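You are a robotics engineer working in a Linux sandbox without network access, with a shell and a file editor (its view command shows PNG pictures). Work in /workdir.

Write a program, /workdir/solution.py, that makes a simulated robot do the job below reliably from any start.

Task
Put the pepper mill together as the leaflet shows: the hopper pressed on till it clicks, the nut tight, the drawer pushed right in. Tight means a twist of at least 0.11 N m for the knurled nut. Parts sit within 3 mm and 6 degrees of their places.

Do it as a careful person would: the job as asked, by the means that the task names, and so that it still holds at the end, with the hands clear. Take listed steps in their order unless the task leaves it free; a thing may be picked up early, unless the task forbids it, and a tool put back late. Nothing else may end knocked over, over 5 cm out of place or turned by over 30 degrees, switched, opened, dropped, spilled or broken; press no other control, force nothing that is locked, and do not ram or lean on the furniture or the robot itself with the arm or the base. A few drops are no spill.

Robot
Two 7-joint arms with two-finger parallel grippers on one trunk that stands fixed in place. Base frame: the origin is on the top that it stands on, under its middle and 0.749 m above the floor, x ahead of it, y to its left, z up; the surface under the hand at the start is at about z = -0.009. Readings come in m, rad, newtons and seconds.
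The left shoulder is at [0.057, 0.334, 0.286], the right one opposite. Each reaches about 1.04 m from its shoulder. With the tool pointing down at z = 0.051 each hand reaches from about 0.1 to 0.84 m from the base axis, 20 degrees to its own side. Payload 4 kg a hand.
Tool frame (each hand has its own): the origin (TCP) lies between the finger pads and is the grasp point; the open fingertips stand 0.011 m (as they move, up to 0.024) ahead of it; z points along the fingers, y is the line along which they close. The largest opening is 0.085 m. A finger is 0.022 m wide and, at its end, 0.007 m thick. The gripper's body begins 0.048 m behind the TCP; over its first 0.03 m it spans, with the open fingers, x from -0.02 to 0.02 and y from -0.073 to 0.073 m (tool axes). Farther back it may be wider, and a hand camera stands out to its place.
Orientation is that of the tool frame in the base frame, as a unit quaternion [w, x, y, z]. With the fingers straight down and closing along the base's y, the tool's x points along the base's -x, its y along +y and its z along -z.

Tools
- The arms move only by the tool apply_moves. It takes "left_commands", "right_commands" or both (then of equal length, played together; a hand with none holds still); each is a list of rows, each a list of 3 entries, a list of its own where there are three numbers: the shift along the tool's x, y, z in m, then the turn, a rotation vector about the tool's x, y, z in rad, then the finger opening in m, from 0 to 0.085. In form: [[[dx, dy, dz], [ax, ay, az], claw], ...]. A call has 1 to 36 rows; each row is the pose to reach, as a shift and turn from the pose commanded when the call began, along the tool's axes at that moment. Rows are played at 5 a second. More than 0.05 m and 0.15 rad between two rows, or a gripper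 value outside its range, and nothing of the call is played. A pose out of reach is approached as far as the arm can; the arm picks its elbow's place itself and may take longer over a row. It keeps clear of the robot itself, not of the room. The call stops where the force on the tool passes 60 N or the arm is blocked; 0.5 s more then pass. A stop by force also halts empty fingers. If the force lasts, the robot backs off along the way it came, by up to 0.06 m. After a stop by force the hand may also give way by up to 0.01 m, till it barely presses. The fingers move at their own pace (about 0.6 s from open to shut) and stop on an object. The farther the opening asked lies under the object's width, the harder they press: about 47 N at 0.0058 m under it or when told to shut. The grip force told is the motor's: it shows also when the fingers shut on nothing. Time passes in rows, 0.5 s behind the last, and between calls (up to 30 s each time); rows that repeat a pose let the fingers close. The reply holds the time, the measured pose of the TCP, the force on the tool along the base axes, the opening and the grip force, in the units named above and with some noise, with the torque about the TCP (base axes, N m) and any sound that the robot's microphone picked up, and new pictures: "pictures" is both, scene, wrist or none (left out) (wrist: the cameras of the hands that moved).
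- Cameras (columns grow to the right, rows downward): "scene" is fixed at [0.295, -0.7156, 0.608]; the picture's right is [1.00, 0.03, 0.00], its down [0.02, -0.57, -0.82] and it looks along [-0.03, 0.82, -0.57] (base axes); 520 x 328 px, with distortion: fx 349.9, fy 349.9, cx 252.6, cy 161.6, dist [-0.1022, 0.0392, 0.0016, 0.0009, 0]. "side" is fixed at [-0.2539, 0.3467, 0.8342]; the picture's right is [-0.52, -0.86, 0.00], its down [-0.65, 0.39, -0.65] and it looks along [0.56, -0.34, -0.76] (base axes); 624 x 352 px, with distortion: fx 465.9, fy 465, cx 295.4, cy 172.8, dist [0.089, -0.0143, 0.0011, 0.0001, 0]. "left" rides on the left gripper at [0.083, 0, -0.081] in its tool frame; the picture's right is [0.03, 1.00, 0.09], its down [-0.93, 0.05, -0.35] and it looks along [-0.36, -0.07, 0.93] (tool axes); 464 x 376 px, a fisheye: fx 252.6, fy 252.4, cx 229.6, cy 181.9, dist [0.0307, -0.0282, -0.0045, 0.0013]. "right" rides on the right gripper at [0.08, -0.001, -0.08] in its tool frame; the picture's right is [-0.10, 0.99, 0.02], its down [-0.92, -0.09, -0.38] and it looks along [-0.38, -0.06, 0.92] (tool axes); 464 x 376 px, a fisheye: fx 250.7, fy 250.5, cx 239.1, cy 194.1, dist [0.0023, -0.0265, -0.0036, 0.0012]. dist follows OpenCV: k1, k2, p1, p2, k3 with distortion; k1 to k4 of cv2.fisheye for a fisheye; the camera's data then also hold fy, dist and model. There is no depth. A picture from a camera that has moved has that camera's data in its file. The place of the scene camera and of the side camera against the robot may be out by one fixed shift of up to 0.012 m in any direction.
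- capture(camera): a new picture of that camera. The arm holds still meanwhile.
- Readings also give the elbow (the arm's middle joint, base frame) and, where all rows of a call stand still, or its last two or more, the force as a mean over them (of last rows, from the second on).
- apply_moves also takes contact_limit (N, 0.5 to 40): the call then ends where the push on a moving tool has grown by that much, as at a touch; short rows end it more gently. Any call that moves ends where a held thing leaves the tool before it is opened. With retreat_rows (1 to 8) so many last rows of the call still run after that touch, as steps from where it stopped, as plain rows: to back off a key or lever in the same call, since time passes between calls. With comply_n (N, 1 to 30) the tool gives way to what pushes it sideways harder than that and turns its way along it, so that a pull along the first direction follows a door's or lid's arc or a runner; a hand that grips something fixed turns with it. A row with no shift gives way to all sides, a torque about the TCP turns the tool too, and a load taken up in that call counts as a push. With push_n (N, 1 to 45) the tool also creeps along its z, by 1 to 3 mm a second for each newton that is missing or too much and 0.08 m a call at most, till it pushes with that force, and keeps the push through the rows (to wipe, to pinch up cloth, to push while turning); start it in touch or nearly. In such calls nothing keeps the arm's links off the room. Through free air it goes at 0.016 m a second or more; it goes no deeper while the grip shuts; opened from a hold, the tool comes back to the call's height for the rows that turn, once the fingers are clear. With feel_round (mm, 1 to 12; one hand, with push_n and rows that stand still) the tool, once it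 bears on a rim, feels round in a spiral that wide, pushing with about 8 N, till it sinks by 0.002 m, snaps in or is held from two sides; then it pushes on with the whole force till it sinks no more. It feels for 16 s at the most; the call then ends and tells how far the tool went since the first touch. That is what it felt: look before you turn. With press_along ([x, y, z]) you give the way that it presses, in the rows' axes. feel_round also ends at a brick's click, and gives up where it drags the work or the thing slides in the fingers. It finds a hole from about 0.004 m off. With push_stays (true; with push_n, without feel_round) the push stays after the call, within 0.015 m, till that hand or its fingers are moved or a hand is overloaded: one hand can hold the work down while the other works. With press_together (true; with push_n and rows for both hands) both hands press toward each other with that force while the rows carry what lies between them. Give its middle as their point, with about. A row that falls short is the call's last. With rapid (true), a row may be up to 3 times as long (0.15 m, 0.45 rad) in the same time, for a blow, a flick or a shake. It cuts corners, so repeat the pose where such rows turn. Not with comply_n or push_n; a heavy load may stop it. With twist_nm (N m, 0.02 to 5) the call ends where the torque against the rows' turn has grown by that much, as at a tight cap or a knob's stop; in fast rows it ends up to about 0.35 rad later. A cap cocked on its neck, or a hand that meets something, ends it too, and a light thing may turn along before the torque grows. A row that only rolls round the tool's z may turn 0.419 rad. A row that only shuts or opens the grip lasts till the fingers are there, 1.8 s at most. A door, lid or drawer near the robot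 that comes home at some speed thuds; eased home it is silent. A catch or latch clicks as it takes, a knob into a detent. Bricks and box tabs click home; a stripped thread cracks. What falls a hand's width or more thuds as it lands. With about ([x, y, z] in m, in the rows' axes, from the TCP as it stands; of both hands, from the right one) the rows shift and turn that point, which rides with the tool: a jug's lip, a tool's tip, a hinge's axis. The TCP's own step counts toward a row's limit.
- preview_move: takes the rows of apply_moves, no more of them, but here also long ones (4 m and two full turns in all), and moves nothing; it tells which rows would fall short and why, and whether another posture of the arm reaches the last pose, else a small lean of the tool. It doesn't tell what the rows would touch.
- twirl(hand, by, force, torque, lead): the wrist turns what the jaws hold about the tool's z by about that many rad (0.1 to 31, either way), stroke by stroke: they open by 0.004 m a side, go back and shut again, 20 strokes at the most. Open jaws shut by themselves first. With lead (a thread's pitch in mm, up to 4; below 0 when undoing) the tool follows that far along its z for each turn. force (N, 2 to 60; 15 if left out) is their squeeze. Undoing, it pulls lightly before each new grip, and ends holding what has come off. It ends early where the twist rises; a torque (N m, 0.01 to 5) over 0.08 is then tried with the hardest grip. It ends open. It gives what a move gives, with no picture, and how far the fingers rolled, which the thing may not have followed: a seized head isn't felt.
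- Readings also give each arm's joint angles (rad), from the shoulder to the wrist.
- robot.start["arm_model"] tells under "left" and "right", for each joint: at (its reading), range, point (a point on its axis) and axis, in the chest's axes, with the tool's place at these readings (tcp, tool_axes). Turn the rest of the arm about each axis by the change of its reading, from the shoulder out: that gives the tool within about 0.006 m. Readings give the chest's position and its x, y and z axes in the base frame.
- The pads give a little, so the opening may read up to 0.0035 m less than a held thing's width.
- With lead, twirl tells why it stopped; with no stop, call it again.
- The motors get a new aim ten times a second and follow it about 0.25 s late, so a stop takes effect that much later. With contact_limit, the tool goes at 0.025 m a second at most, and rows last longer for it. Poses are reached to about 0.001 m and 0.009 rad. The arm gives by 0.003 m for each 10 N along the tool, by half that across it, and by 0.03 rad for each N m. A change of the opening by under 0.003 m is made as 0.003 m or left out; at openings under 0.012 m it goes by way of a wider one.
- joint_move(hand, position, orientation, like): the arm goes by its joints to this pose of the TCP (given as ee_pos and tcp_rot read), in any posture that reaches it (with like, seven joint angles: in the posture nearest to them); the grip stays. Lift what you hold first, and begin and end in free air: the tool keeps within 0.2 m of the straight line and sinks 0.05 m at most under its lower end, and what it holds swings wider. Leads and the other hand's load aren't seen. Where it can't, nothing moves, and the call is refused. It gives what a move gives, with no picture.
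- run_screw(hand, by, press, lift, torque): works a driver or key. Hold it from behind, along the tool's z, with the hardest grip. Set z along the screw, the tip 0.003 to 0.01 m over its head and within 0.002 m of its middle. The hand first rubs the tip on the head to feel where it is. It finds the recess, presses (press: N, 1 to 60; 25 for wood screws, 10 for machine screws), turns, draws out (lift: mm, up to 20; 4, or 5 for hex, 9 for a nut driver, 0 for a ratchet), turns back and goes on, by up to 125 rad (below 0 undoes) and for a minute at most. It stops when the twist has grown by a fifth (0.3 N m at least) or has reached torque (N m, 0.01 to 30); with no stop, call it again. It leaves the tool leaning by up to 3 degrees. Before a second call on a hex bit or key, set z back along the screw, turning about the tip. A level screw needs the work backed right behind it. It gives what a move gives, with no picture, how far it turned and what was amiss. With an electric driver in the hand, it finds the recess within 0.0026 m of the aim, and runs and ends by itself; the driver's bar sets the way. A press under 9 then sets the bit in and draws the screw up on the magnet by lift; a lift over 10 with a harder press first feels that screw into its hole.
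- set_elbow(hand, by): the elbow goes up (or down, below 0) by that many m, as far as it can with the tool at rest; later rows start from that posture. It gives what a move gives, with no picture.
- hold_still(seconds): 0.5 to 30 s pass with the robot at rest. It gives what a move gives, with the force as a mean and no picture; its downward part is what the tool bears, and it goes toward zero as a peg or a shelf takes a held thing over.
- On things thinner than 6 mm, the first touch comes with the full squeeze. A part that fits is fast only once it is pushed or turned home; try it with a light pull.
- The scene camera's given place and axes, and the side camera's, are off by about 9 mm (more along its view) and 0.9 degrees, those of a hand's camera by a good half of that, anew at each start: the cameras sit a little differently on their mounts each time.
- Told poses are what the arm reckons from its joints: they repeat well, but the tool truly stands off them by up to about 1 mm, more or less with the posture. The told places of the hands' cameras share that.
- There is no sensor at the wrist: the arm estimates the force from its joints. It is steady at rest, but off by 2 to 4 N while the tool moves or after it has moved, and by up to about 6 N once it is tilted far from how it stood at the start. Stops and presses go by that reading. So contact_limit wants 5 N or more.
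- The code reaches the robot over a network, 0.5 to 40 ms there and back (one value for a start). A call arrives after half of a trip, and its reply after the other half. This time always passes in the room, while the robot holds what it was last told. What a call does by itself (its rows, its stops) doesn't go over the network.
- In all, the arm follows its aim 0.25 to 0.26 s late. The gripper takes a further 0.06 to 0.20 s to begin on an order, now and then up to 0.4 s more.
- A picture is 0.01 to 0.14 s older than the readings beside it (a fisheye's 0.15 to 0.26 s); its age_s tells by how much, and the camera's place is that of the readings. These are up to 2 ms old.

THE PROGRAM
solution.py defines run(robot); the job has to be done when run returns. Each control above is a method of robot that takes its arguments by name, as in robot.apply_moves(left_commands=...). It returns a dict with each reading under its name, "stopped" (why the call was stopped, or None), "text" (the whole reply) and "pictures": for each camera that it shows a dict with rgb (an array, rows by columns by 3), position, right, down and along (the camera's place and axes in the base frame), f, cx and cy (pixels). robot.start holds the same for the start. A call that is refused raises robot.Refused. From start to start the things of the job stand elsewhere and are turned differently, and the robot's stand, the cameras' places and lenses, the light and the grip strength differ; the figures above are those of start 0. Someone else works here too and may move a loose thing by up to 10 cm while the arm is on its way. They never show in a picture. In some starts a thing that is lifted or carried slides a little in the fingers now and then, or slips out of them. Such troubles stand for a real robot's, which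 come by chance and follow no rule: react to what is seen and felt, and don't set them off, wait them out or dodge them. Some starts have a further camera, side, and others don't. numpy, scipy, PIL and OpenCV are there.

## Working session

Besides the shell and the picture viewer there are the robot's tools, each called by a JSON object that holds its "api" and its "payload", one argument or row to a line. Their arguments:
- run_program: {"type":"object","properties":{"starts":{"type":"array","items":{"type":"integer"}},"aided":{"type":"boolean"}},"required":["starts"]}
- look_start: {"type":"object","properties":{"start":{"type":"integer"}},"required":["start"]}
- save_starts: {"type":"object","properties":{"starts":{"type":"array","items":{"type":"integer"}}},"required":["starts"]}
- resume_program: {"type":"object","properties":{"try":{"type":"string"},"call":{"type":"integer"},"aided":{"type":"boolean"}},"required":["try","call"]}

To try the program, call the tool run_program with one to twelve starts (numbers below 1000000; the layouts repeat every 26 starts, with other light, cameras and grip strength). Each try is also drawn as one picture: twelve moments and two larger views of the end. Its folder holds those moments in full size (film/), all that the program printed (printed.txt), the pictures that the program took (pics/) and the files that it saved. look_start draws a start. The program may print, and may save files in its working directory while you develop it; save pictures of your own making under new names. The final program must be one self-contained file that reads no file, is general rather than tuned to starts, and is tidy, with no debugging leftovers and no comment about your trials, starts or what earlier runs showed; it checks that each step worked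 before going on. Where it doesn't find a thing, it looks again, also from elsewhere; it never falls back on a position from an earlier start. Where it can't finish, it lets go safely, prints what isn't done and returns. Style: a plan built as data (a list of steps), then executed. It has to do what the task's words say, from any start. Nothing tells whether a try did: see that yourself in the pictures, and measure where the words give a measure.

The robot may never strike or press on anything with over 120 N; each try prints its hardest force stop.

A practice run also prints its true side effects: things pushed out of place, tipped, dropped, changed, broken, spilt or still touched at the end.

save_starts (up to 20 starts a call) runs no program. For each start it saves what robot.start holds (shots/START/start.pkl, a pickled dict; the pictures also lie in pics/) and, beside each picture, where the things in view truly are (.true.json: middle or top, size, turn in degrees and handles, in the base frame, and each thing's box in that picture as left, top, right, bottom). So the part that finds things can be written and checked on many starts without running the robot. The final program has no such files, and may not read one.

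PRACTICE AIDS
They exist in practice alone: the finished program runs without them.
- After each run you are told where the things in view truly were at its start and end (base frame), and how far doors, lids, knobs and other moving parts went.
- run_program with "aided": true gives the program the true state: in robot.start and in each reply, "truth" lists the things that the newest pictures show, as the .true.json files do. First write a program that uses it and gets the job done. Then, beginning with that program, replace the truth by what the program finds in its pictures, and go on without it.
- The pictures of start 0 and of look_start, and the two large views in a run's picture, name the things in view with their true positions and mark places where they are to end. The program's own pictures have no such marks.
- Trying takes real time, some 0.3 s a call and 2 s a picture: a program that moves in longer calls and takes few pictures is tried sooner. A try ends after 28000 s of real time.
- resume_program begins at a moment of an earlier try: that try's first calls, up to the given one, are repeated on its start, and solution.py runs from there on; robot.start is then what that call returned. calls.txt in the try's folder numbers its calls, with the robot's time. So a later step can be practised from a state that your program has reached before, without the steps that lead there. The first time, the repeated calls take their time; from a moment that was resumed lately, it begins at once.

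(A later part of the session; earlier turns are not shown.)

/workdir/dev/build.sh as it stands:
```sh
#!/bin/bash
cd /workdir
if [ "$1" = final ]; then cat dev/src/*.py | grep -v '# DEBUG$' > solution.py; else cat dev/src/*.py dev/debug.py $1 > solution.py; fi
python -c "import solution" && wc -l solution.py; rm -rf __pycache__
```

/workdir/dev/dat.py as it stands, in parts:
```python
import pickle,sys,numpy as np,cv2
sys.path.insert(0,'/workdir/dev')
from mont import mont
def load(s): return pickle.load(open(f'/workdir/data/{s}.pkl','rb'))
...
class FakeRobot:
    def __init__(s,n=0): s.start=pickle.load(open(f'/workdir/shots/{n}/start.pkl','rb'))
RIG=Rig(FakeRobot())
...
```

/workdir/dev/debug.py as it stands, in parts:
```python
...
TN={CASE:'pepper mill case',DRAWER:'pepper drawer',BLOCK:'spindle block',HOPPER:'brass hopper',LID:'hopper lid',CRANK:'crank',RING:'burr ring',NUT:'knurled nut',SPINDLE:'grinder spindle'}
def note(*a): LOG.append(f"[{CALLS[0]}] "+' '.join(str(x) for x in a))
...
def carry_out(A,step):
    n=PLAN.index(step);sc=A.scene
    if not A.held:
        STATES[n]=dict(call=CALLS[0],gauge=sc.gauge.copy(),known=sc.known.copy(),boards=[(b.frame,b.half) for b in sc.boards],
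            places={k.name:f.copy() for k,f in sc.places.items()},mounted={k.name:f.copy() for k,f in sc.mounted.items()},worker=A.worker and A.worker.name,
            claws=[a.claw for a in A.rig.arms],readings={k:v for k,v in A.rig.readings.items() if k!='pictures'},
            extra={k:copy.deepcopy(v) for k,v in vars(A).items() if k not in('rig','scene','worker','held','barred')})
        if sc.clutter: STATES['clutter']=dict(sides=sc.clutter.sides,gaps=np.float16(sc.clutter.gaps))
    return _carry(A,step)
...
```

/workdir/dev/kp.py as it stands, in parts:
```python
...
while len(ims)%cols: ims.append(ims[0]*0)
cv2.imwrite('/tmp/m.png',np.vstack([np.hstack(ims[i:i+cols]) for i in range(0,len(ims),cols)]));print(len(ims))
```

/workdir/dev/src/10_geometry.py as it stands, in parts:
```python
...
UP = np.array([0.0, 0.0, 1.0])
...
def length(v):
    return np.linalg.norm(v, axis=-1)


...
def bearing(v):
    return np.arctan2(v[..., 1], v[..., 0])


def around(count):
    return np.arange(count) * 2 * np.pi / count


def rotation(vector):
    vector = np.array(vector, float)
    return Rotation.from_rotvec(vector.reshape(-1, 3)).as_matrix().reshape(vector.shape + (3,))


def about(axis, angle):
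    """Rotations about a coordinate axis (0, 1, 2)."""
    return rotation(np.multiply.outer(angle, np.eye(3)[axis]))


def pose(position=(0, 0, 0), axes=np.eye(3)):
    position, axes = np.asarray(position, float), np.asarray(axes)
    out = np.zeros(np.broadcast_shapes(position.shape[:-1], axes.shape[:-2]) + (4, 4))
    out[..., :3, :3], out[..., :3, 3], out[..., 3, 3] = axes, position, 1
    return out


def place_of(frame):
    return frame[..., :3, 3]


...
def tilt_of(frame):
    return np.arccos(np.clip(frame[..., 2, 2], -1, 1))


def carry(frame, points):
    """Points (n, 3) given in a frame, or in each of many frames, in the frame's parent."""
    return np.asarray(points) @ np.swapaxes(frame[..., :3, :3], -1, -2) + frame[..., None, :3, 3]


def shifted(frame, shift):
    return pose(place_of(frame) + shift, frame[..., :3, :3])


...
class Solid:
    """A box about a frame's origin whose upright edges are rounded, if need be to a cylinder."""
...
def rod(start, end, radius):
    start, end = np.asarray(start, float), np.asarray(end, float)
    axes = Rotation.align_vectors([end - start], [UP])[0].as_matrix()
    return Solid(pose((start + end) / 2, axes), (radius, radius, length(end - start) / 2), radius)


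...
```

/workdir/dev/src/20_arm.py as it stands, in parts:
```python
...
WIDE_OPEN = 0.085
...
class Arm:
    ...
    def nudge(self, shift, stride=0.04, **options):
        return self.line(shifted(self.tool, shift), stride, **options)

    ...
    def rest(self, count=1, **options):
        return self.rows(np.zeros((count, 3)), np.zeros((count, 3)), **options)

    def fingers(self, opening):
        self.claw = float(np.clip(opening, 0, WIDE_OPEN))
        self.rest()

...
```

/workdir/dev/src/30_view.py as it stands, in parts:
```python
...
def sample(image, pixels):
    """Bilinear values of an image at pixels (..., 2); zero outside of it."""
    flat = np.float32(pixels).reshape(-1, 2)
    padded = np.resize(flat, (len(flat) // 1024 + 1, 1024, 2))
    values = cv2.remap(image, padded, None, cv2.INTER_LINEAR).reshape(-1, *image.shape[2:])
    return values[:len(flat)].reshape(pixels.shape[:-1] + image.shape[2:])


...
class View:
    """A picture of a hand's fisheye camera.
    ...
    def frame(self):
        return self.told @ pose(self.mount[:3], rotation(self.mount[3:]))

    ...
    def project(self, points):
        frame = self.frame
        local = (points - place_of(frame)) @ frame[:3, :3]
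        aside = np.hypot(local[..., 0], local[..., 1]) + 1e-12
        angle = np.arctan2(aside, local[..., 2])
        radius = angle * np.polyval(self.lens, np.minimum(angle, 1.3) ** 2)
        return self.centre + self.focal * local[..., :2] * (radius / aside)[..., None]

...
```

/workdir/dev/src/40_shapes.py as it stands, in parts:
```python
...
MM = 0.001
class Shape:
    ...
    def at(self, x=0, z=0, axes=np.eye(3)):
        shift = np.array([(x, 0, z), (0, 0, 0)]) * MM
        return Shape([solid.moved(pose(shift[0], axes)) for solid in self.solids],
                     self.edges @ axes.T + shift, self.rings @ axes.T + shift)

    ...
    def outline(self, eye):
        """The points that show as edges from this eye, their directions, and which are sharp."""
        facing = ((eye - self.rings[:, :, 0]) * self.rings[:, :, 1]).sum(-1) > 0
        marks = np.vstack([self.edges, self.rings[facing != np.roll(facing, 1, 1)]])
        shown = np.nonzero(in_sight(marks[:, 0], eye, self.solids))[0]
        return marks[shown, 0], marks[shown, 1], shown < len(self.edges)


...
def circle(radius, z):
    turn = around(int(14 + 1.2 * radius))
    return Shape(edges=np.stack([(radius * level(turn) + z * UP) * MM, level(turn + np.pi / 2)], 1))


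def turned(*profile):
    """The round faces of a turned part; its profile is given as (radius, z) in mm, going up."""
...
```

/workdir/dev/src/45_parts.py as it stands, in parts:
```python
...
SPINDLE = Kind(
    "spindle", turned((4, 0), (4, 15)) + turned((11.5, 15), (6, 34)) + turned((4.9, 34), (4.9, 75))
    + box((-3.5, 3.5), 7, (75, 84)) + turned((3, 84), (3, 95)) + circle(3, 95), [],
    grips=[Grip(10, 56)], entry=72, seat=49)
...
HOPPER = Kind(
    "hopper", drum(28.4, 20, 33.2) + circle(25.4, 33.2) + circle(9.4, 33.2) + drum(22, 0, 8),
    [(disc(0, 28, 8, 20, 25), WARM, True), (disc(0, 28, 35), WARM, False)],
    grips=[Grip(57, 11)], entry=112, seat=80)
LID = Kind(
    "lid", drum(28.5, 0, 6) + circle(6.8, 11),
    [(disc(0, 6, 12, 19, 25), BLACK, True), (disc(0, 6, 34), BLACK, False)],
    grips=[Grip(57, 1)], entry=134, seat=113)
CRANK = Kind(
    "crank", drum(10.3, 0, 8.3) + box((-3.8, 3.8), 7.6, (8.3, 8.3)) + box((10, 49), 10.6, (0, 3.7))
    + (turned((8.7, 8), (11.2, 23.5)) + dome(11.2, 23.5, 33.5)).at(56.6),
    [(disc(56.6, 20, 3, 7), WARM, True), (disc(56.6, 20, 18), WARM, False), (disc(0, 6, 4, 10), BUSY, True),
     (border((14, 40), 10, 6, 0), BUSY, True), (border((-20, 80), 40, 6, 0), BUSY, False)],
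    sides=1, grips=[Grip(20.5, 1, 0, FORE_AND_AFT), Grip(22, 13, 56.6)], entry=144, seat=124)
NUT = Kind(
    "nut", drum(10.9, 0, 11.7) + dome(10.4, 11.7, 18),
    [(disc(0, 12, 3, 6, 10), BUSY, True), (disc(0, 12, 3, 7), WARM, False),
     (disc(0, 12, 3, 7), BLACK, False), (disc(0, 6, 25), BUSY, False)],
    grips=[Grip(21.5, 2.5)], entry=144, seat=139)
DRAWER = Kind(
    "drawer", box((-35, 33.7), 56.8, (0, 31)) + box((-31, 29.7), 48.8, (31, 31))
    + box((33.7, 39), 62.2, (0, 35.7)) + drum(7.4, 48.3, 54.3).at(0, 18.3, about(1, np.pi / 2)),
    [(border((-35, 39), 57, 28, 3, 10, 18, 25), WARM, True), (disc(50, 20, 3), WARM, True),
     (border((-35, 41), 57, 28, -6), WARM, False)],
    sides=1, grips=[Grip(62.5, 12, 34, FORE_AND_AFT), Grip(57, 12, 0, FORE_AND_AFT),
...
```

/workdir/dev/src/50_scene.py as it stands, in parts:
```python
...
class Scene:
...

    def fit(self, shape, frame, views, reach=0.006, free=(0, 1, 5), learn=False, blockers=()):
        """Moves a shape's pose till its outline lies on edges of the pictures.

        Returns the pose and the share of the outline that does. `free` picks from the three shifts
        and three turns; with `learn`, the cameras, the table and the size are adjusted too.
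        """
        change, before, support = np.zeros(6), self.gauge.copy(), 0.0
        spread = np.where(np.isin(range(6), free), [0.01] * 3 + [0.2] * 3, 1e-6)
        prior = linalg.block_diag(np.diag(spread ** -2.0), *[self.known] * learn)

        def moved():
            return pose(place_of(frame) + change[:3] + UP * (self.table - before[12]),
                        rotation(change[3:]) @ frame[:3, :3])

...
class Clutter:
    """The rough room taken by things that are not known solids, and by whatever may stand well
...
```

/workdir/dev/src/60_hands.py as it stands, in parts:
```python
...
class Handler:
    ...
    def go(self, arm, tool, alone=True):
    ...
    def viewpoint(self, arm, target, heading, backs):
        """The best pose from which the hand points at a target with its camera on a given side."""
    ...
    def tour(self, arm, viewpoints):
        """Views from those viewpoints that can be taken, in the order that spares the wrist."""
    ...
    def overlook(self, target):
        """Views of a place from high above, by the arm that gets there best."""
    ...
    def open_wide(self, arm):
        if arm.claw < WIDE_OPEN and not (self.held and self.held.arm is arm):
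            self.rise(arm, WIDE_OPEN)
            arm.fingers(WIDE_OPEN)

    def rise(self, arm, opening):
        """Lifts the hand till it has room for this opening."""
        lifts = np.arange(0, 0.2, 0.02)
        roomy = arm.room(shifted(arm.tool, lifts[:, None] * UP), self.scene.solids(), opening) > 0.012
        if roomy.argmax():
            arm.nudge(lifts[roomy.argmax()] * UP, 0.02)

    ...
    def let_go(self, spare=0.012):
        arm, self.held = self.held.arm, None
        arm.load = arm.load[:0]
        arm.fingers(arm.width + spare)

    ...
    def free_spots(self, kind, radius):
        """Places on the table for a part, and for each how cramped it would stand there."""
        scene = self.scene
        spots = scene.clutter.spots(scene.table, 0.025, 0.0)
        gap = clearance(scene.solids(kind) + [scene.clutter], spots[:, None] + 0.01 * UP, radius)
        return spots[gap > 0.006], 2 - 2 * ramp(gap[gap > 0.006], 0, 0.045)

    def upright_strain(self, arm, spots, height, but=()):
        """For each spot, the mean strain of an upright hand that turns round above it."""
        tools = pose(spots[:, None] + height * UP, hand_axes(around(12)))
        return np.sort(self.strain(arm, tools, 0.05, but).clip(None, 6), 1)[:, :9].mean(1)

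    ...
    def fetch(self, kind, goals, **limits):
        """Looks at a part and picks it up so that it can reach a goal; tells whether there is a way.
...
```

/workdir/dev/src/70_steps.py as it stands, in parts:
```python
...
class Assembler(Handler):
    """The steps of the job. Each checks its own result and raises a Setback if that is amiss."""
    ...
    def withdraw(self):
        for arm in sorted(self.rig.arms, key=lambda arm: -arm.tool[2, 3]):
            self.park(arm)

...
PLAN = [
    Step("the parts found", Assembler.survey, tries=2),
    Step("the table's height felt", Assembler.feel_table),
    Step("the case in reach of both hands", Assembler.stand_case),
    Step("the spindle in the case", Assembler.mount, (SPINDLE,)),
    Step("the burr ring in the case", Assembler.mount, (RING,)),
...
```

```bash
cd /workdir && python - <<'E'
p='dev/src/50_scene.py';s=open(p).read()
s=s.replace('''    def fit(self, shape, frame, views, reach=0.006, free=(0, 1, 5), learn=False, blockers=()):''','''    def fit(self, shape, frame, views, reach=0.006, free=(0, 1, 5), axes=np.eye(3),
            learn=False, blockers=()):''')
s=s.replace('''Returns the pose and the share of the outline that does. `free` picks from the three shifts
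        and three turns; with `learn`, the cameras, the table and the size are adjusted too.''','''Returns the pose and the share of the outline that does. `free` picks from the three shifts
        and three turns along `axes`; with `learn`, the gauge is adjusted too.''')
s=s.replace('''pose(place_of(frame) + change[:3] + UP * (self.table - before[12]),
                        rotation(change[3:]) @ frame[:3, :3])''','''pose(place_of(frame) + axes @ change[:3] + UP * (self.table - before[12]),
                        rotation(axes @ change[3:]) @ frame[:3, :3])''')
open(p,'w').write(s)
E
cat > dev/off.py <<'E'
import pickle,sys,glob,numpy as np,cv2
sys.path.insert(0,'/workdir/dev')
for f in sorted(glob.glob('/workdir/dev/src/*.py'))+['/workdir/dev/debug.py']: exec(compile(open(f).read(),f,'exec'))
KN={k.name:k for k in TN}
class Fake:
    def __init__(s,n=0): s.start=pickle.load(open(f'/workdir/shots/{n}/start.pkl','rb'))
def kept(run): return pickle.load(open(f'/workdir/runs/{run}/kept.pkl','rb'))
def kview(k,sc): return View(k['picture'],sc.gauge[:6] if k['cam']=='left' else sc.gauge[6:12],k['hidden'])
def kscene(k):
    A=Assembler(Fake());sc=A.scene;sc.gauge[:]=k['gauge'];sc.places={KN[n]:f for n,f in k['places'].items()};sc.mounted={KN[n]:f for n,f in k['mounted'].items()}
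    return A,sc
def state(run,n):
    S=pickle.load(open(run if '/' in run else f'/workdir/runs/{run}/states.pkl','rb'));s=S[n]
    A=Assembler(Fake());sc=A.scene;A.rig.readings.update(s['readings'])
    sc.gauge[:]=s['gauge'];sc.known=s['known'];sc.boards=[Solid(*b) for b in s['boards']]
    sc.places={KN[k]:f for k,f in s['places'].items()};sc.mounted={KN[k]:f for k,f in s['mounted'].items()}
    sc.clutter=Clutter.__new__(Clutter);sc.clutter.sides=S['clutter']['sides'];sc.clutter.gaps=np.float64(S['clutter']['gaps'])
    for a in A.rig.arms:
        if a.name==s['worker']: A.worker=a
    return A,sc
def crop(v,c,half,n=300,pts=None,g=0.75,text=''):
    u=v.project(np.array(c,float));r=half/length(np.array(c)-v.place)*v.focal[0];k=n/2/r
    M=np.array([[k,0,n/2-k*u[0]],[0,k,n/2-k*u[1]]])
    im=cv2.warpAffine(np.ascontiguousarray(v.rgb[:,:,::-1]),M,(n,n),flags=cv2.INTER_CUBIC)
    im=np.uint8(255*np.clip(im/max(1,np.percentile(im,99)),0,1)**g)
    for P,col in (pts or []):
        for q in P: cv2.circle(im,tuple(int(round(x*8)) for x in M@[q[0],q[1],1]),8,col,-1,cv2.LINE_AA,3)
    cv2.putText(im,text,(3,13),0,0.45,(0,0,255),1)
    return im
def outline(v,sc,shape,f):
    P=shape.outline(carry(np.linalg.inv(f),[v.place])[0]/sc.size)[0];u=v.project(carry(f,P*sc.size));return u[sample(v.usable,u)>0.99]
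def show(ims,cols=5,path='/tmp/m.png'):
    ims=list(ims);cols=min(cols,len(ims))
    while len(ims)%cols: ims.append(ims[0]*0)
    cv2.imwrite(path,np.vstack([np.hstack(ims[i:i+cols]) for i in range(0,len(ims),cols)]))
E
cat > /tmp/a.py <<'E'
exec(open('/workdir/dev/off.py').read())
res={};ims=[]
for run in ['023_start9']+[f'024_start{i}' for i in range(8)]:
    for i,k in enumerate(kept(run)):
        if not k['held']: continue
        kind=KN[k['held'][0]];A,sc=kscene(k);f=k['tool']@np.linalg.inv(k['held'][1]);t=k['truth'][TN[kind]]
        P=kind.shape.points;c=(P.min(0)+P.max(0))/2*sc.size;ax=k['tool'][:3,:3]
        tr=(t['centre']-carry(f,[c])[0])@ax*1000
        if length(tr)>30: continue
        v=kview(k,sc)
        g,s=sc.fit(kind.shape,f,[v],0.006,free=(0,1,2,4),axes=ax)
        d=(carry(g,[c])[0]-carry(f,[c])[0])@ax*1000;rot=np.degrees(Rotation.from_matrix(g[:3,:3]@f[:3,:3].T).as_rotvec()@ax[:,1])
        res.setdefault(kind.name,[]).append(np.r_[d-tr,rot if t['tilt']==0 else np.degrees(tilt_of(g))-t['tilt'],s])
        if length(tr)>3.9 or length(d-tr)>2.5 or t['tilt']>3: print(run[4:],i,kind.name,tr.round(1),t['tilt'],'|',d.round(1),round(rot,1),round(s,2))
        if run in('024_start1','024_start3') and len(res[kind.name])%2==0: ims.append(crop(v,carry(g,[c])[0],length(np.ptp(P,axis=0))*0.6,240,[(outline(v,sc,kind.shape,g),(0,255,0))],text=f'{run[-1]} {i}'))
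for n,r in res.items(): r=np.array(r);print(n,len(r),r.mean(0),r.std(0),r[:,4].min())
show(ims[:15])
E
python /tmp/a.py
```

```text
start9 22 spindle [0.3 0.3 2.3] 0 | [ 2.7 -0.2 -1.3] -9.2 0.45
start9 23 spindle [ 0.1 -0.7  1.5] 0 | [-1.4 -0.1 -2.1] -2.4 0.38
start9 28 burr ring [-0.4  0.   1.4] 0 | [ 1.6 -0.5 -4. ] 4.5 0.3
start9 35 hopper [0.1 0.2 1.4] 0 | [ 0.6  0.2 -1.1] -0.5 0.57
start9 48 crank [ 0.2 -0.6  1.2] 0 | [ 3.1 -0.7 -4.5] 2.1 0.35
start9 49 crank [-0.   1.1  0.7] 0 | [ 2.2 -0.  -3.7] 1.8 0.43
start9 54 nut [-0.5  1.1  0.4] 0 | [ 0.7 -0.1 -1.6] -3.6 0.46
start9 55 nut [-0.1 -0.7  0.3] 0 | [ 7.7  0.1 -7.9] -31.0 0.38
start9 81 drawer [ 1.3  0.3 -0.3] 17 | [ 0.2 -0.3 -0.7] -0.1 0.64
start9 82 drawer [-0.  -0.1 -0.6] 17 | [ 0.1 -0.1 -0.3] -0.1 0.61
start0 23 spindle [-0.8 -0.6  1. ] 0 | [-2.2 -0.1 -3.1] 2.1 0.39
start0 40 lid [0.5 0.4 0.6] 0 | [-0.2 -0.1  3.3] -8.3 0.37
start0 46 crank [ 0.3 -0.3 -0.6] 0 | [ 2.2 -0.  -3.8] 2.1 0.39
start1 35 spindle [-0.1  0.1  3.6] 0 | [-11.1   1.1   4.8] 18.6 0.22
start1 36 spindle [-0.6 -0.5  3.4] 0 | [-6.8  1.5  8.2] 2.1 0.25
start1 51 hopper [-0.5  0.4  5.2] 1 | [-0.4  0.2  4.4] -0.3 0.62
start1 67 crank [ 0.6 -0.   1.7] 4 | [  4.2  -0.1 -12.7] 10.1 0.4
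start1 68 crank [ 1.5 -0.2  2. ] 4 | [ 3.1 -0.4 -2.9] 0.0 0.53
start1 73 nut [ 2.3 -0.   0.6] 0 | [-16.7   2.6  18.7] -35.4 0.55
start2 29 spindle [ 0.4 -0.3  1.7] 0 | [-0.8  1.1 -1.2] -0.2 0.36
start2 30 spindle [0.4 0.1 1.8] 0 | [-8.4  1.2 -0.2] 11.8 0.3
start2 36 burr ring [-0.1 -0.2  0.6] 0 | [-2.7  0.5  1.9] 4.7 0.35
start2 62 nut [-0.4  0.9  0. ] 0 | [ 0.5  0.2 -2.3] -1.4 0.58
start2 63 nut [-0.  -0.8  0.5] 0 | [ 0.9  0.5 -2.6] -1.7 0.53
start2 83 drawer [ 0.4 -0.1  0.2] 17 | [ 0.2  0.2 -0.2] 0.2 0.6
start2 84 drawer [0.8 0.  0.4] 17 | [ 0.   0.1 -0.3] 0.1 0.6
start2 86 drawer [ 0.5 -0.   0.3] 17 | [-0.2  0.2 -0.3] 0.2 0.6
start2 87 drawer [ 0.9 -0.2  0.7] 18 | [-0.   0.3 -0.1] 0.1 0.61
start3 22 spindle [-0.5 -0.   0.1] 0 | [ 1.8  1.5 -3.2] -0.0 0.35
start3 23 spindle [ 0.1 -0.1  0.5] 0 | [-4.7 -0.7  1.6] -1.1 0.25
start3 35 hopper [0.1 0.7 5.5] 1 | [-0.6  0.4  5.3] -0.6 0.49
start3 51 crank [-0.2  0.5  0.9] 0 | [  1.2   1.  -14.8] 15.4 0.34
start3 52 crank [-0.4  0.3  0.8] 0 | [  0.4   1.  -14.2] 14.7 0.31
start4 22 spindle [ 0.3 -0.8  1.5] 0 | [-0.1  0.5 -2.5] -3.0 0.36
start4 23 spindle [0.  0.5 1.3] 0 | [ 1.7  1.  -4.8] -3.8 0.47
start4 49 crank [ 0.6  0.5 -0. ] 0 | [ 2.8 -0.2 -6.2] 3.6 0.38
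start4 50 crank [0.8 0.4 2. ] 4 | [ 2.3 -0.1 -2. ] -2.7 0.51
start4 56 nut [-0.9  0.3  0.4] 0 | [ 0.8  0.2 -2.1] -7.5 0.53
start4 77 drawer [1.1 0.4 4.3] 7 | [-0.7  0.1 -1.1] -0.3 0.28
start5 32 spindle [0.8 0.1 1.2] 0 | [-12.8   0.2   9.1] 19.4 0.24
start5 33 spindle [ 0.7 -0.6  0.9] 0 | [-1.5 -0.2 -5.4] -1.2 0.42
start5 61 crank [ 0.1 -0.9 -0.1] 0 | [ 2.  -0.2 -3.3] 2.5 0.44
start5 62 crank [ 1.6 -0.2 -0.4] 0 | [ 3.1 -0.6 -3.9] 2.2 0.46
start5 67 nut [ 0.7 -1.6  0.3] 0 | [ 13.3   3.  -16.9] 3.8 0.28
start6 22 spindle [-0.   0.6  2.8] 0 | [ 0.3 -0.1 -7.9] 14.9 0.18
start6 23 spindle [ 0.4 -0.7  4.5] 0 | [ 1.1  0.4 -0.4] -2.6 0.39
start7 23 spindle [0.1 0.7 1.5] 0 | [ 0.5 -0.2 -3.1] -2.8 0.5
start7 44 lid [ 0.1  0.6 -0.6] 0 | [-0.5 -0.2  2.1] -9.4 0.38
start7 52 crank [-1.2 -0.8 -0.5] 0 | [ 1.9  0.  -5.6] 3.2 0.48
start7 53 crank [-0.6 -0.6 -0.4] 1 | [ 2.1  0.  -5.7] 3.3 0.48
start7 75 drawer [0.3 0.2 0.8] 17 | [-0.4  0.1 -0.5] 0.1 0.65
start7 76 drawer [ 0.5  0.  -0. ] 17 | [-0.2  0.2 -0.3] 0.3 0.57
start7 78 drawer [0.2 0.  0.4] 17 | [-0.4  0.4 -0.6] 0.1 0.65
start7 79 drawer [ 0.8  0.2 -0.4] 17 | [-0.3  0.2 -0.7] 0.3 0.57
spindle 18 [-2.33  0.54 -2.45  1.69  0.35] [4.57 0.8  4.1  8.34 0.09] 0.18194795540676356
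burr ring 16 [-0.38  0.27 -0.56  4.2   0.42] [0.92 0.42 1.43 2.54 0.09] 0.2982488215698586
hopper 22 [-0.34  0.2  -0.63 -0.46  0.56] [0.57 0.52 0.7  0.21 0.05] 0.45584057993524213
lid 16 [-0.23 -0.05 -0.19 -3.    0.47] [0.61 0.53 1.33 2.79 0.08] 0.3276453327853106
crank 16 [ 1.68  0.15 -5.74  3.14  0.44] [1.17 0.57 4.81 5.   0.07] 0.31162524336115793
nut 16 [ 0.6   0.52 -1.83 -5.37  0.5 ] [ 6.06  1.37  6.51 10.76  0.12] 0.2799074688772838
drawer 22 [-0.58  0.06 -0.76 -0.19  0.58] [0.45 0.35 1.08 1.48 0.08] 0.2787469107376222
```

View /tmp/m.png

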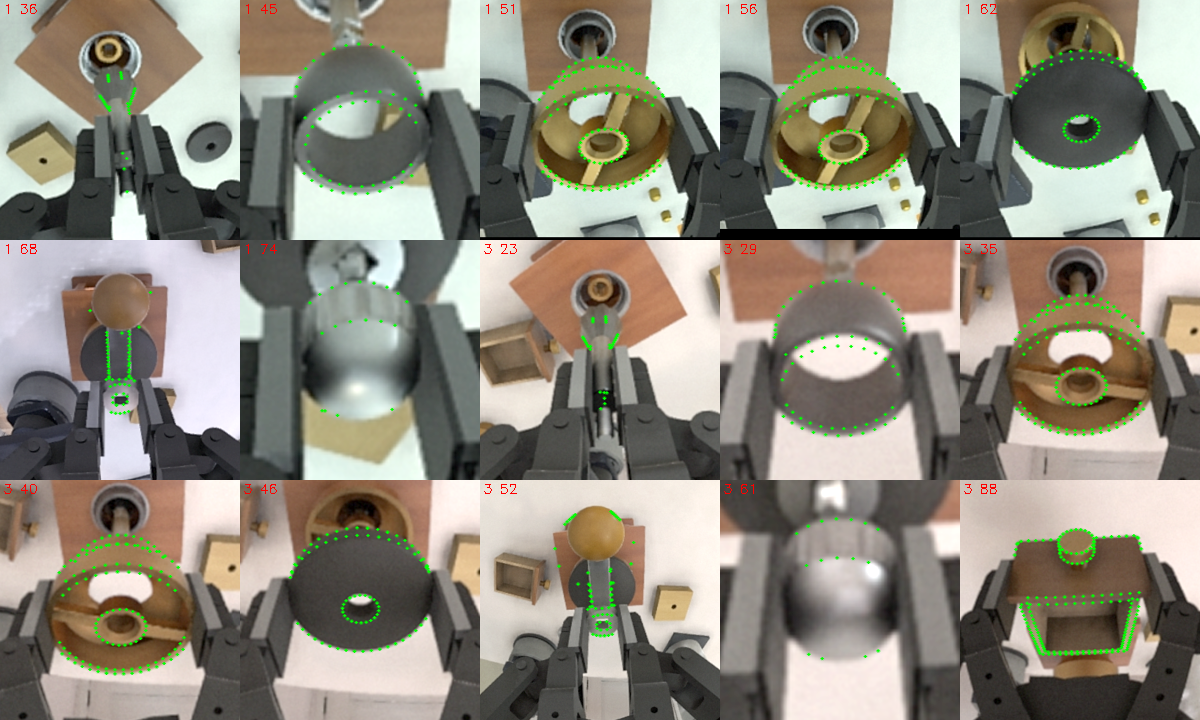

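```bash
cd /workdir && python - <<'E'
p='dev/src/40_shapes.py';s=open(p).read()
s=s.replace('''        marks = np.vstack([self.edges, self.rings[facing != np.roll(facing, 1, 1)]])
''','''        joined = length(self.rings - np.roll(self.rings, 1, 0))[..., 0] < 0.004
        rim = (facing != np.roll(facing, 1, 1)) | (facing != np.roll(facing, 1, 0)) & joined
        marks = np.vstack([self.edges, self.rings[rim]])
''')
open(p,'w').write(s)
p='dev/src/45_parts.py';s=open(p).read()
s=s.replace("turned((11.5, 15), (6, 34)) + turned","circle(11.5, 15) + turned((11.5, 15), (6, 34)) + turned")
open(p,'w').write(s)
E
cat > /tmp/a.py <<'E'
exec(open('/workdir/dev/off.py').read())
res={};ims=[]
for run in ['023_start9']+[f'024_start{i}' for i in range(8)]:
    for i,k in enumerate(kept(run)):
        if not k['held']: continue
        kind=KN[k['held'][0]];A,sc=kscene(k);f=k['tool']@np.linalg.inv(k['held'][1]);t=k['truth'][TN[kind]]
        P=kind.shape.points;c=(P.min(0)+P.max(0))/2*sc.size;ax=k['tool'][:3,:3]
        tr=(t['centre']-carry(f,[c])[0])@ax*1000
        if length(tr)>30 or t['tilt']>30: continue
        v=kview(k,sc);piv=kind in(CRANK,DRAWER);F=[]
        for dz in (0,0.004,0.008):
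          for a in ((0,0.1,-0.1) if piv else (0,)):
            pad=k['tool']@pose(0.008*UP)
            f0=shifted(pad@pose(axes=about(1,a))@np.linalg.inv(pad)@f,-dz*UP)
            off=carry(np.linalg.inv(f),[place_of(pad)])[0]/sc.size/MM
            sh=kind.shape.at(-off[0],-off[2]) if piv else kind.shape;o=pose(off*(1,0,1)*MM*sc.size*piv)
            g,s=sc.fit(sh,f0@o,[v],0.003,free=(1,2,4) if piv else (1,2),axes=about(2,bearing(ax[:,1])-np.pi/2));F.append((g@np.linalg.inv(o),s))
        g,s=max(F,key=lambda e:e[1])
        d=(carry(g,[c])[0]-carry(f,[c])[0])@ax*1000;rot=np.degrees(Rotation.from_matrix(g[:3,:3]@f[:3,:3].T).as_rotvec()@ax[:,1])
        res.setdefault(kind.name,[]).append(np.r_[d-tr,rot if t['tilt']==0 else np.degrees(tilt_of(g))-t['tilt'],s])
        bad=abs(d-tr)[2]>2
        if length(tr)>3.9 or bad or 15>t['tilt']>3: print(run[4:],i,kind.name,tr.round(1),t['tilt'],'|',d.round(1),round(rot,1),round(s,2),round(F[0][1],2))
        if kind in(SPINDLE,CRANK,NUT) and (bad or len(res[kind.name])==3) or t['tilt']==7: ims.append(crop(v,carry(g,[c*(0.4 if kind is SPINDLE else 1)])[0],min(0.03 if kind is SPINDLE else 1,length(np.ptp(P,axis=0))*0.6),300,[(outline(v,sc,kind.shape,g),(0,255,0))],text=f'{run[-1]} {i}'))
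for n,r in res.items(): r=np.array(r);print(n,len(r),r.mean(0),r.std(0),r[:,4].min())
show(ims[:12],4)
E
python /tmp/a.py
```

```text
start9 22 spindle [0.2 0.3 2.3] 0 | [ 0.  -0.2 -4.8] -0.0 0.28 0.28
start9 23 spindle [ 0.  -0.7  1.5] 0 | [ 0.   1.6 -0.7] -0.0 0.25 0.22
start9 41 lid [ 0.4 -0.8 -0.3] 0 | [-0.  -0.1 -2.5] -0.0 0.44 0.44
start0 22 spindle [-0.6  0.7  0.6] 0 | [ 0.   0.2 -3. ] 0.0 0.24 0.23
start0 23 spindle [-0.8 -0.6  1. ] 0 | [ 0.  -0.1 -4.4] -0.0 0.39 0.39
start1 35 spindle [-0.1  0.   3.6] 0 | [-0.  -0.4 -3.6] -0.0 0.28 0.28
start1 36 spindle [-0.7 -0.5  3.4] 0 | [ 0.  -0.2 -3. ] -0.0 0.3 0.3
start1 51 hopper [-0.5  0.4  5.2] 1 | [-0.   0.1  4.1] 0.0 0.61 0.61
start1 67 crank [ 0.6 -0.   1.7] 4 | [-0.1 -0.   3.6] -4.0 0.46 0.46
start1 68 crank [ 1.5 -0.2  2. ] 4 | [-0.1  0.6  3.9] -4.1 0.44 0.43
start2 29 spindle [ 0.4 -0.3  1.7] 0 | [ 0.   1.1 -2.5] -0.0 0.34 0.34
start2 30 spindle [0.4 0.1 1.8] 0 | [ 0.   1.1 -2.7] -0.0 0.31 0.31
start2 47 lid [-1.4  0.1 -0.3] 0 | [ 0.   0.2 -2.5] -0.0 0.52 0.52
start2 48 lid [0.1 0.  0.5] 0 | [ 0.   0.4 -2.2] -0.0 0.51 0.51
start3 23 spindle [ 0.1 -0.   0.5] 0 | [-0.   1.3 -2. ] -0.0 0.2 0.2
start3 35 hopper [0.1 0.7 5.5] 1 | [0.  0.5 4.7] -0.0 0.5 0.5
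start4 22 spindle [ 0.2 -0.8  1.5] 0 | [-0.   0.4 -4.6] -0.0 0.3 0.3
start4 23 spindle [-0.   0.5  1.3] 0 | [-0.1  0.9 -4.9] -0.0 0.29 0.29
start4 43 lid [-1.3  0.4  0.3] 0 | [-0.   0.2 -2. ] -0.0 0.39 0.39
start4 44 lid [-0.7  0.2  1. ] 0 | [-0.   0.1 -2.1] 0.0 0.36 0.36
start4 50 crank [0.8 0.4 2. ] 4 | [-0.1  0.4  1.6] -3.6 0.48 0.48
start4 77 drawer [1.1 0.4 4.3] 7 | [2.2 0.4 2.4] 8.2 0.5 0.31
start5 32 spindle [0.7 0.1 1.3] 0 | [-0.8 -0.2 -1.7] 0.0 0.26 0.26
start5 33 spindle [ 0.7 -0.6  0.9] 0 | [-1.  -0.2 -2.1] -0.0 0.27 0.27
start6 23 spindle [ 0.4 -0.7  4.5] 0 | [ 0.   0.3 -0.8] -0.0 0.26 0.26
start7 23 spindle [0.1 0.7 1.5] 0 | [ 0.  -0.2 -5. ] -0.0 0.36 0.36
start7 52 crank [-1.2 -0.8 -0.5] 0 | [-0.1 -1.2  2. ] 5.2 0.41 0.35
spindle 18 [-0.12  0.49 -4.27 -0.    0.29] [0.64 1.1  2.02 0.   0.04] 0.19851004731791053
burr ring 16 [ 0.02  0.36 -0.64  0.    0.45] [0.32 0.46 0.85 0.   0.06] 0.34465786265831627
hopper 22 [-0.09  0.18 -0.78 -0.07  0.52] [0.46 0.53 0.49 0.23 0.06] 0.3576753430466085
lid 16 [ 0.28 -0.05 -1.57 -0.    0.44] [0.64 0.52 0.8  0.   0.05] 0.35991423640115844
crank 16 [-0.17  0.15  0.04  1.25  0.45] [0.78 0.66 1.28 1.77 0.05] 0.33078080753250955
nut 16 [-0.12  0.16 -0.71 -0.    0.59] [1.06 0.66 0.9  0.   0.13] 0.27753662096450304
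drawer 22 [-0.36  0.08 -0.68  0.2   0.59] [0.55 0.34 0.5  0.44 0.05] 0.4229509525789488
```

View /tmp/m.png

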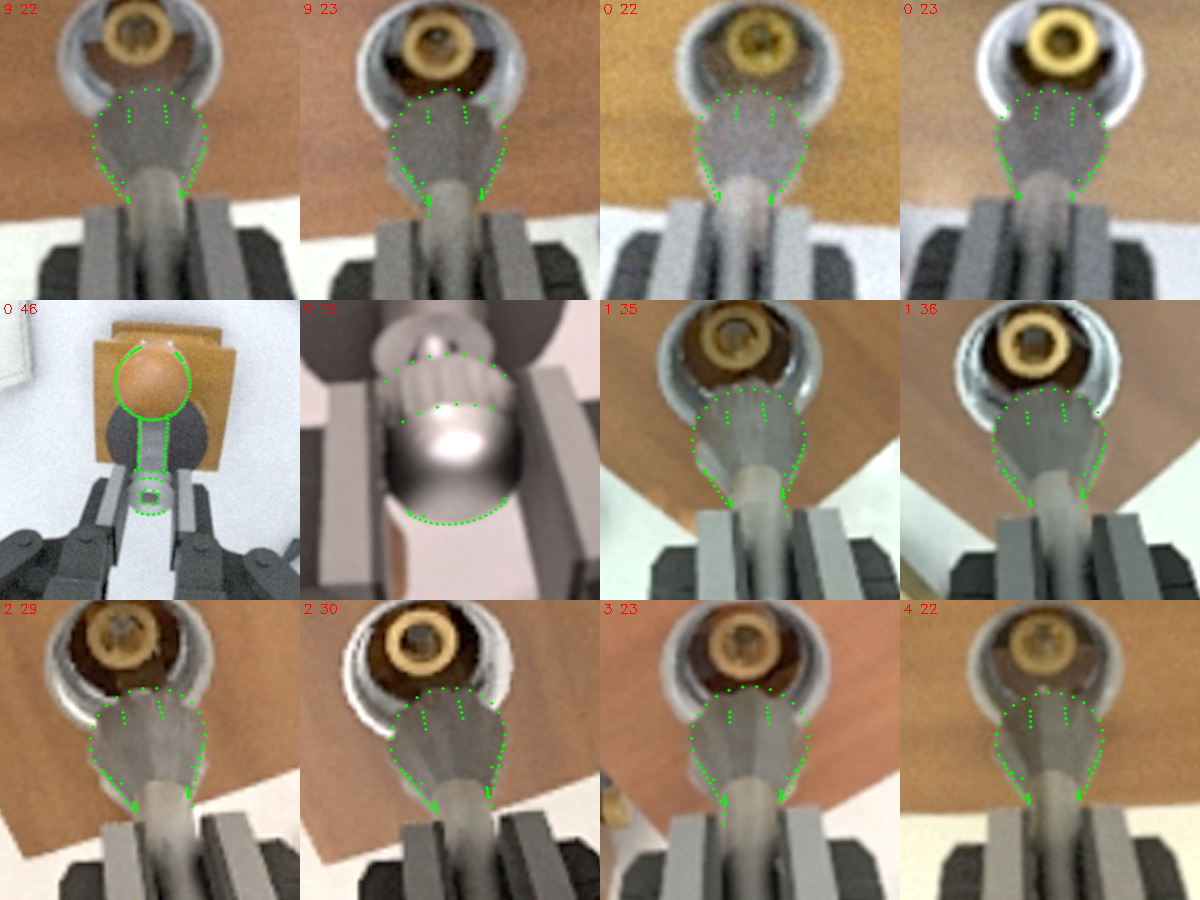

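```bash
cd /workdir && cat > dev/x_lay.py <<'E'
def _run(robot):
    A=Assembler(robot);sc=A.scene;rng=np.random.default_rng(int(abs(robot.start['left_ee_pos'][0])*1e4))
    for step in PLAN[:2]: carry_out(A,step)
    A.worker=A.rig.arms[0]
    for kind in (DRAWER,HOPPER,LID,CRANK,NUT,SPINDLE):
        try:
            ang=2.6 if kind is LID else 1.57 if kind in(SPINDLE,CRANK) else rng.choice([1.5,2.7])
            ax=0 if kind is CRANK or (kind is DRAWER and ang<2 and rng.random()<0.6) else 1
            R=about(ax,ang*(rng.choice([-1,1]) if ax==0 else -1));P=kind.shape.points;c=(P.min(0)+P.max(0))/2
            def goals():
                spots,costs=A.free_spots(kind,0.06);costs=costs+5*length(spots-(0.3,0,0));i=np.argsort(costs)[:12:3]
                G=[];C=[]
                for j in i:
                    for h in (0.045,0.07,0.1):
                        for pre in (around(24)[:1] if kind.sides else around(8)):
                            G.append(pose(spots[j]+h*UP,about(2,around(8))@R@about(2,pre))@pose(-c));C+=[h*30]*8
                return np.concatenate(G)[:,None],np.array(C)
            if not A.fetch(kind,goals,leans=(0.8,-0.8,0.45,-0.45)): note('no way',kind.name);continue
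            h=A.held;A.go(h.arm,h.goal@h.tool);A.let_go(0.04);h.arm.rest(5);h.arm.nudge(0.08*UP);h.arm.fingers(WIDE_OPEN)
            p=carry(h.goal,[c])[0];p[2]=0
            n0=len(KEPT);A.overlook(p);t=TRUTH[TN[kind]];p=np.array(t['centre']);n1=len(KEPT)
            sc.fixed.append(rod(p*(1,1,0),p*(1,1,0)+0.03*UP,0.04))
            arm=min(A.rig.arms,key=lambda a:A.upright_strain(a,p[None],0.08)[0]);A.open_wide(arm)
            A.tour(arm,[A.viewpoint(arm,np.r_[p[:2],t['foot_top_z'][1]],hd,(0.06,0.1,0.15)) for hd in around(4)])
            note('LAID',kind.name,n0,n1,len(KEPT),t)
        except Setback as e:
            note('!!',e)
            if A.held: A.let_go(0.04)
            for a in A.rig.arms: A.rise(a,a.width)
    A.withdraw()
E
dev/build.sh dev/x_lay.py
```

```text
1855 solution.py
```

{"api": "run_program", "payload": {
  "starts": [8,11,13,16,22,24],
  "aided": true
}}

```text
start 8: the program ran to its end; ended at 332 s after 185 calls; force stops 0; side effects: none; picture: runs/027_start8/film.png
truly, at the start (base frame, m): pepper mill case middle [0.138, 0.205, 0.036], turned -150.0 degrees; grinder spindle middle [0.154, 0.034, 0.048], turned -30.0 degrees; burr ring middle [0.24, 0.28, 0.007], turned -4.0 degrees; hopper lid middle [0.252, -0.078, 0.003], turned -114.0 degrees; crank middle [0.367, -0.004, 0.014], turned -82.0 degrees; pepper drawer middle [0.328, 0.132, 0.015], turned -162.0 degrees; brass hopper middle [0.237, 0.443, 0.014], turned -161.0 degrees; knurled nut middle [0.289, 0.37, 0.006], turned 53.0 degrees; pepper mill leaflet middle [0.557, 0.108, 0.124], turned -97.0 degrees; spindle block middle [0.154, 0.034, 0.007], turned -103.0 degrees; brass finial middle [0.235, -0.211, 0.008], turned -87.0 degrees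; brass finial middle [0.262, -0.273, 0.008], turned -46.0 degrees; pillar candle middle [0.314, -0.309, 0.028], turned -63.0 degrees; brass finial middle [0.155, -0.228, 0.008], turned -88.0 degrees
truly, at the end (base frame, m): pepper mill case middle [0.138, 0.205, 0.036], turned -150.0 degrees; grinder spindle middle [0.16, -0.198, 0.006], turned 53.0 degrees; burr ring middle [0.24, 0.28, 0.007], turned -4.0 degrees; hopper lid middle [0.252, -0.078, 0.003], turned -114.0 degrees; crank middle [0.367, -0.004, 0.014], turned -82.0 degrees; pepper drawer middle [0.347, 0.152, 0.041], turned 90.0 degrees; brass hopper middle [0.237, 0.443, 0.014], turned -161.0 degrees; knurled nut middle [0.289, 0.37, 0.006], turned 53.0 degrees

start 11: the program ran to its end; ended at 452 s after 246 calls; force stops 0; side effects: none; picture: runs/027_start11/film.png
truly, at the start (base frame, m): pepper mill case middle [0.419, -0.033, 0.032], turned 49.0 degrees; grinder spindle middle [0.44, -0.184, 0.044], turned -47.0 degrees; burr ring middle [0.187, -0.209, 0.003], turned -46.0 degrees; hopper lid middle [0.424, -0.275, -0.001], turned -162.0 degrees; crank middle [0.589, -0.117, 0.01], turned 131.0 degrees; pepper drawer middle [0.325, -0.227, 0.011], turned -27.0 degrees; brass hopper middle [0.137, -0.125, 0.01], turned 148.0 degrees; knurled nut middle [0.215, -0.023, 0.002], turned 134.0 degrees; pepper mill leaflet middle [0.455, 0.181, 0.131], turned 13.0 degrees; spindle block middle [0.44, -0.184, 0.004], turned -11.0 degrees; pillar candle middle [0.701, -0.03, 0.027], turned 12.0 degrees
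truly, at the end (base frame, m): pepper mill case middle [0.419, -0.033, 0.032], turned 49.0 degrees; grinder spindle middle [0.085, -0.126, 0.002], turned 65.0 degrees; burr ring middle [0.187, -0.209, 0.003], turned -46.0 degrees; hopper lid middle [0.424, -0.275, -0.001], turned -162.0 degrees; crank middle [0.531, -0.079, 0.01], turned 134.0 degrees; pepper drawer middle [0.251, 0.0, 0.023], turned 67.0 degrees; brass hopper middle [0.343, -0.128, 0.01], turned 125.0 degrees; knurled nut middle [0.215, -0.023, 0.002], turned 134.0 degrees

start 13: the program ran to its end; ended at 309 s after 161 calls; force stops 0; side effects: none; picture: runs/027_start13/film.png
truly, at the start (base frame, m): pepper mill case middle [0.365, -0.257, 0.032], turned 115.0 degrees; grinder spindle middle [0.172, -0.232, 0.044], turned 16.0 degrees; burr ring middle [0.309, 0.098, 0.002], turned 144.0 degrees; hopper lid middle [0.343, -0.106, -0.002], turned -111.0 degrees; crank middle [0.268, -0.099, 0.009], turned 114.0 degrees; pepper drawer middle [0.219, 0.017, 0.01], turned 145.0 degrees; brass hopper middle [0.066, 0.193, 0.009], turned 43.0 degrees; knurled nut middle [0.194, 0.349, 0.001], turned 54.0 degrees; pepper mill leaflet middle [0.566, -0.086, 0.129], turned -93.0 degrees; pillar candle middle [0.351, -0.401, 0.024], turned -104.0 degrees; brass finial middle [0.293, -0.41, 0.003], turned -55.0 degrees; wide pane middle [0.282, -0.517, 0.057], turned 5.0 degrees; brass finial middle [0.312, -0.456, 0.003], turned -87.0 degrees; spindle block middle [0.172, -0.232, 0.002], turned -56.0 degrees; brass finial middle [0.191, -0.402, 0.003], turned -64.0 degrees; wide pane middle [0.286, -0.56, 0.057], turned 5.0 degrees
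truly, at the end (base frame, m): pepper mill case middle [0.365, -0.257, 0.032], turned 115.0 degrees; grinder spindle middle [0.356, 0.003, 0.001], turned -96.0 degrees; burr ring middle [0.309, 0.098, 0.002], turned 144.0 degrees; hopper lid middle [0.343, -0.106, -0.002], turned -111.0 degrees; crank middle [0.268, -0.099, 0.009], turned 114.0 degrees; pepper drawer middle [0.219, 0.017, 0.01], turned 145.0 degrees; brass hopper middle [0.066, 0.193, 0.009], turned 43.0 degrees; knurled nut middle [0.167, 0.187, 0.001], turned -67.0 degrees

start 16: the program ran to its end; ended at 536 s after 298 calls; force stops 0; side effects: none; picture: runs/027_start16/film.png
truly, at the start (base frame, m): pepper mill case middle [0.392, 0.025, 0.033], turned -96.0 degrees; grinder spindle middle [0.492, -0.192, 0.046], turned -87.0 degrees; burr ring middle [0.341, -0.103, 0.002], turned -53.0 degrees; hopper lid middle [0.627, 0.044, -0.002], turned -30.0 degrees; crank middle [0.501, -0.041, 0.009], turned -146.0 degrees; pepper drawer middle [0.262, -0.103, 0.011], turned 33.0 degrees; brass hopper middle [0.097, -0.124, 0.009], turned -164.0 degrees; knurled nut middle [0.305, -0.235, 0.001], turned -54.0 degrees; pepper mill leaflet middle [0.453, 0.237, 0.135], turned -4.0 degrees; spindle block middle [0.492, -0.192, 0.002], turned 9.0 degrees; pillar candle middle [0.735, 0.075, 0.024], turned 38.0 degrees; brass finial middle [0.669, -0.12, 0.002], turned 3.0 degrees; brass finial middle [0.699, -0.089, 0.002], turned 14.0 degrees; brass finial middle [0.746, -0.027, 0.002], turned 17.0 degrees; wide pane middle [0.814, -0.011, 0.056], turned 125.0 degrees
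truly, at the end (base frame, m): pepper mill case middle [0.392, 0.025, 0.033], turned -96.0 degrees; grinder spindle middle [0.546, -0.125, 0.001], turned 91.0 degrees; burr ring middle [0.341, -0.103, 0.002], turned -53.0 degrees; hopper lid middle [0.627, 0.044, -0.002], turned -30.0 degrees; crank middle [0.094, 0.208, 0.005], turned -91.0 degrees; pepper drawer middle [0.247, 0.002, 0.011], turned -102.0 degrees; brass hopper middle [0.104, -0.13, 0.009], turned 17.0 degrees; knurled nut middle [0.21, -0.151, 0.003], turned 83.0 degrees

start 22: the program ran to its end; ended at 413 s after 228 calls; force stops 0; side effects: none; picture: runs/027_start22/film.png
truly, at the start (base frame, m): pepper mill case middle [0.228, 0.045, 0.032], turned 172.0 degrees; grinder spindle middle [0.192, -0.162, 0.044], turned -53.0 degrees; burr ring middle [0.369, 0.096, 0.002], turned 115.0 degrees; hopper lid middle [0.372, -0.085, -0.002], turned 11.0 degrees; crank middle [0.288, -0.249, 0.009], turned -15.0 degrees; pepper drawer middle [0.32, 0.192, 0.01], turned -114.0 degrees; brass hopper middle [0.199, 0.26, 0.009], turned 141.0 degrees; knurled nut middle [0.103, 0.069, 0.001], turned 114.0 degrees; pepper mill leaflet middle [0.56, -0.009, 0.134], turned -90.0 degrees; pillar candle middle [0.366, -0.334, 0.027], turned -45.0 degrees; spindle block middle [0.192, -0.162, 0.002], turned -79.0 degrees; brass finial middle [0.289, -0.349, 0.002], turned -49.0 degrees; brass finial middle [0.206, -0.299, 0.002], turned -83.0 degrees
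truly, at the end (base frame, m): pepper mill case middle [0.228, 0.045, 0.032], turned 172.0 degrees; grinder spindle middle [0.109, -0.122, 0.001], turned 54.0 degrees; burr ring middle [0.369, 0.096, 0.002], turned 115.0 degrees; hopper lid middle [0.372, -0.085, -0.002], turned 11.0 degrees; crank middle [0.288, -0.249, 0.009], turned -15.0 degrees; pepper drawer middle [0.077, 0.175, 0.037], turned -90.0 degrees; brass hopper middle [0.214, 0.19, 0.018], turned 41.0 degrees; knurled nut middle [0.103, 0.069, 0.001], turned 114.0 degrees

start 24: the program ran to its end; ended at 391 s after 207 calls; force stops 0; side effects: none; picture: runs/027_start24/film.png
truly, at the start (base frame, m): pepper mill case middle [0.437, -0.113, 0.031], turned 89.0 degrees; grinder spindle middle [0.443, -0.239, 0.043], turned 88.0 degrees; burr ring middle [0.326, -0.076, 0.001], turned 92.0 degrees; hopper lid middle [0.53, -0.071, -0.003], turned 24.0 degrees; crank middle [0.608, -0.256, 0.008], turned 172.0 degrees; pepper drawer middle [0.319, -0.203, 0.009], turned 64.0 degrees; brass hopper middle [0.041, -0.162, 0.008], turned -81.0 degrees; knurled nut middle [0.266, -0.043, 0.0], turned 29.0 degrees; pepper mill leaflet middle [0.442, 0.195, 0.116], turned 13.0 degrees; pillar candle middle [0.695, -0.009, 0.024], turned 46.0 degrees; spindle block middle [0.443, -0.239, 0.001], turned 12.0 degrees; brass finial middle [0.716, -0.078, 0.002], turned 57.0 degrees; brass finial middle [0.652, -0.166, 0.002], turned 38.0 degrees; brass finial middle [0.733, -0.118, 0.002], turned -2.0 degrees; wide pane middle [0.802, -0.119, 0.058], turned 90.0 degrees; brass finial middle [0.749, -0.168, 0.002], turned 0.0 degrees
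truly, at the end (base frame, m): pepper mill case middle [0.437, -0.113, 0.031], turned 89.0 degrees; grinder spindle middle [0.396, -0.213, 0.012], turned 14.0 degrees; burr ring middle [0.326, -0.076, 0.001], turned 92.0 degrees; hopper lid middle [0.53, -0.071, -0.003], turned 24.0 degrees; crank middle [0.063, -0.18, 0.008], turned -64.0 degrees; pepper drawer middle [0.315, -0.201, 0.009], turned 68.0 degrees; brass hopper middle [0.075, -0.002, 0.016], turned -129.0 degrees; knurled nut middle [0.213, -0.066, 0.001], turned 111.0 degrees
```

```bash
cd /workdir; for s in 8 11 13 16 22 24; do echo S$s; grep -E 'LAID|!!|no way|Error' runs/027_start$s/log.txt | sed "s/{'name.*'yaw'/yaw/; s/'foot_top_z'//" | cut -c1-130 | tr '\n' ';'; echo; done
```

```text
S8
[117] LAID drawer 18 20 24 yaw: 90.0, 'tilt': 90, : [-0.002, 0.085]};[117] no way hopper;[117] no way lid;[128] !! the crank has moved;[128] no way nut;[181] LAID spindle 30 32 36 yaw: 53.0, 'tilt': 97, : [-0.012, 0.024]};
S11
[127] LAID drawer 18 20 24 yaw: 67.0, 'tilt': 90, : [-0.009, 0.054]};[181] LAID hopper 27 29 33 yaw: 125.0, 'tilt': 0, : [-0.006, 0.026]};[181] no way lid;[201] !! the crank was not where it had been seen;[201] no way nut;[241] !! the left hand has no place to look from;
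S13
[69] no way drawer;[69] no way hopper;[69] no way lid;[85] !! the crank has moved;[124] !! the right hand has no place to look from;[159] !! the left hand has no place to look from;
S16
[121] LAID drawer 18 20 24 yaw: -102.0, 'tilt': 0, : [-0.008, 0.029]};[169] LAID hopper 27 29 33 yaw: 17.0, 'tilt': 0, : [-0.008, 0.026]};[169] no way lid;[215] !! the right hand has no place to look from;[256] !! the left hand has no place to look from;[296] !! the left hand has no place to look from;
S22
[112] LAID drawer 18 20 24 yaw: -90.0, 'tilt': 90, : [-0.008, 0.082]};[168] LAID hopper 27 29 33 yaw: 41.0, 'tilt': 71, : [-0.018, 0.053]};[168] no way lid;[182] !! the crank has moved;[182] no way nut;[224] !! the left hand has no place to look from;
S24
[70] no way drawer;[120] LAID hopper 18 20 24 yaw: -128.0, 'tilt': 71, : [-0.021, 0.053]};[120] no way lid;[145] !! the right hand was stopped: stopped in row 9 (right hand): the held thing left the tool; the commanded pose is now the me;[185] !! the left hand has no place to look from;[204] !! the left hand was stopped on its way up;
```

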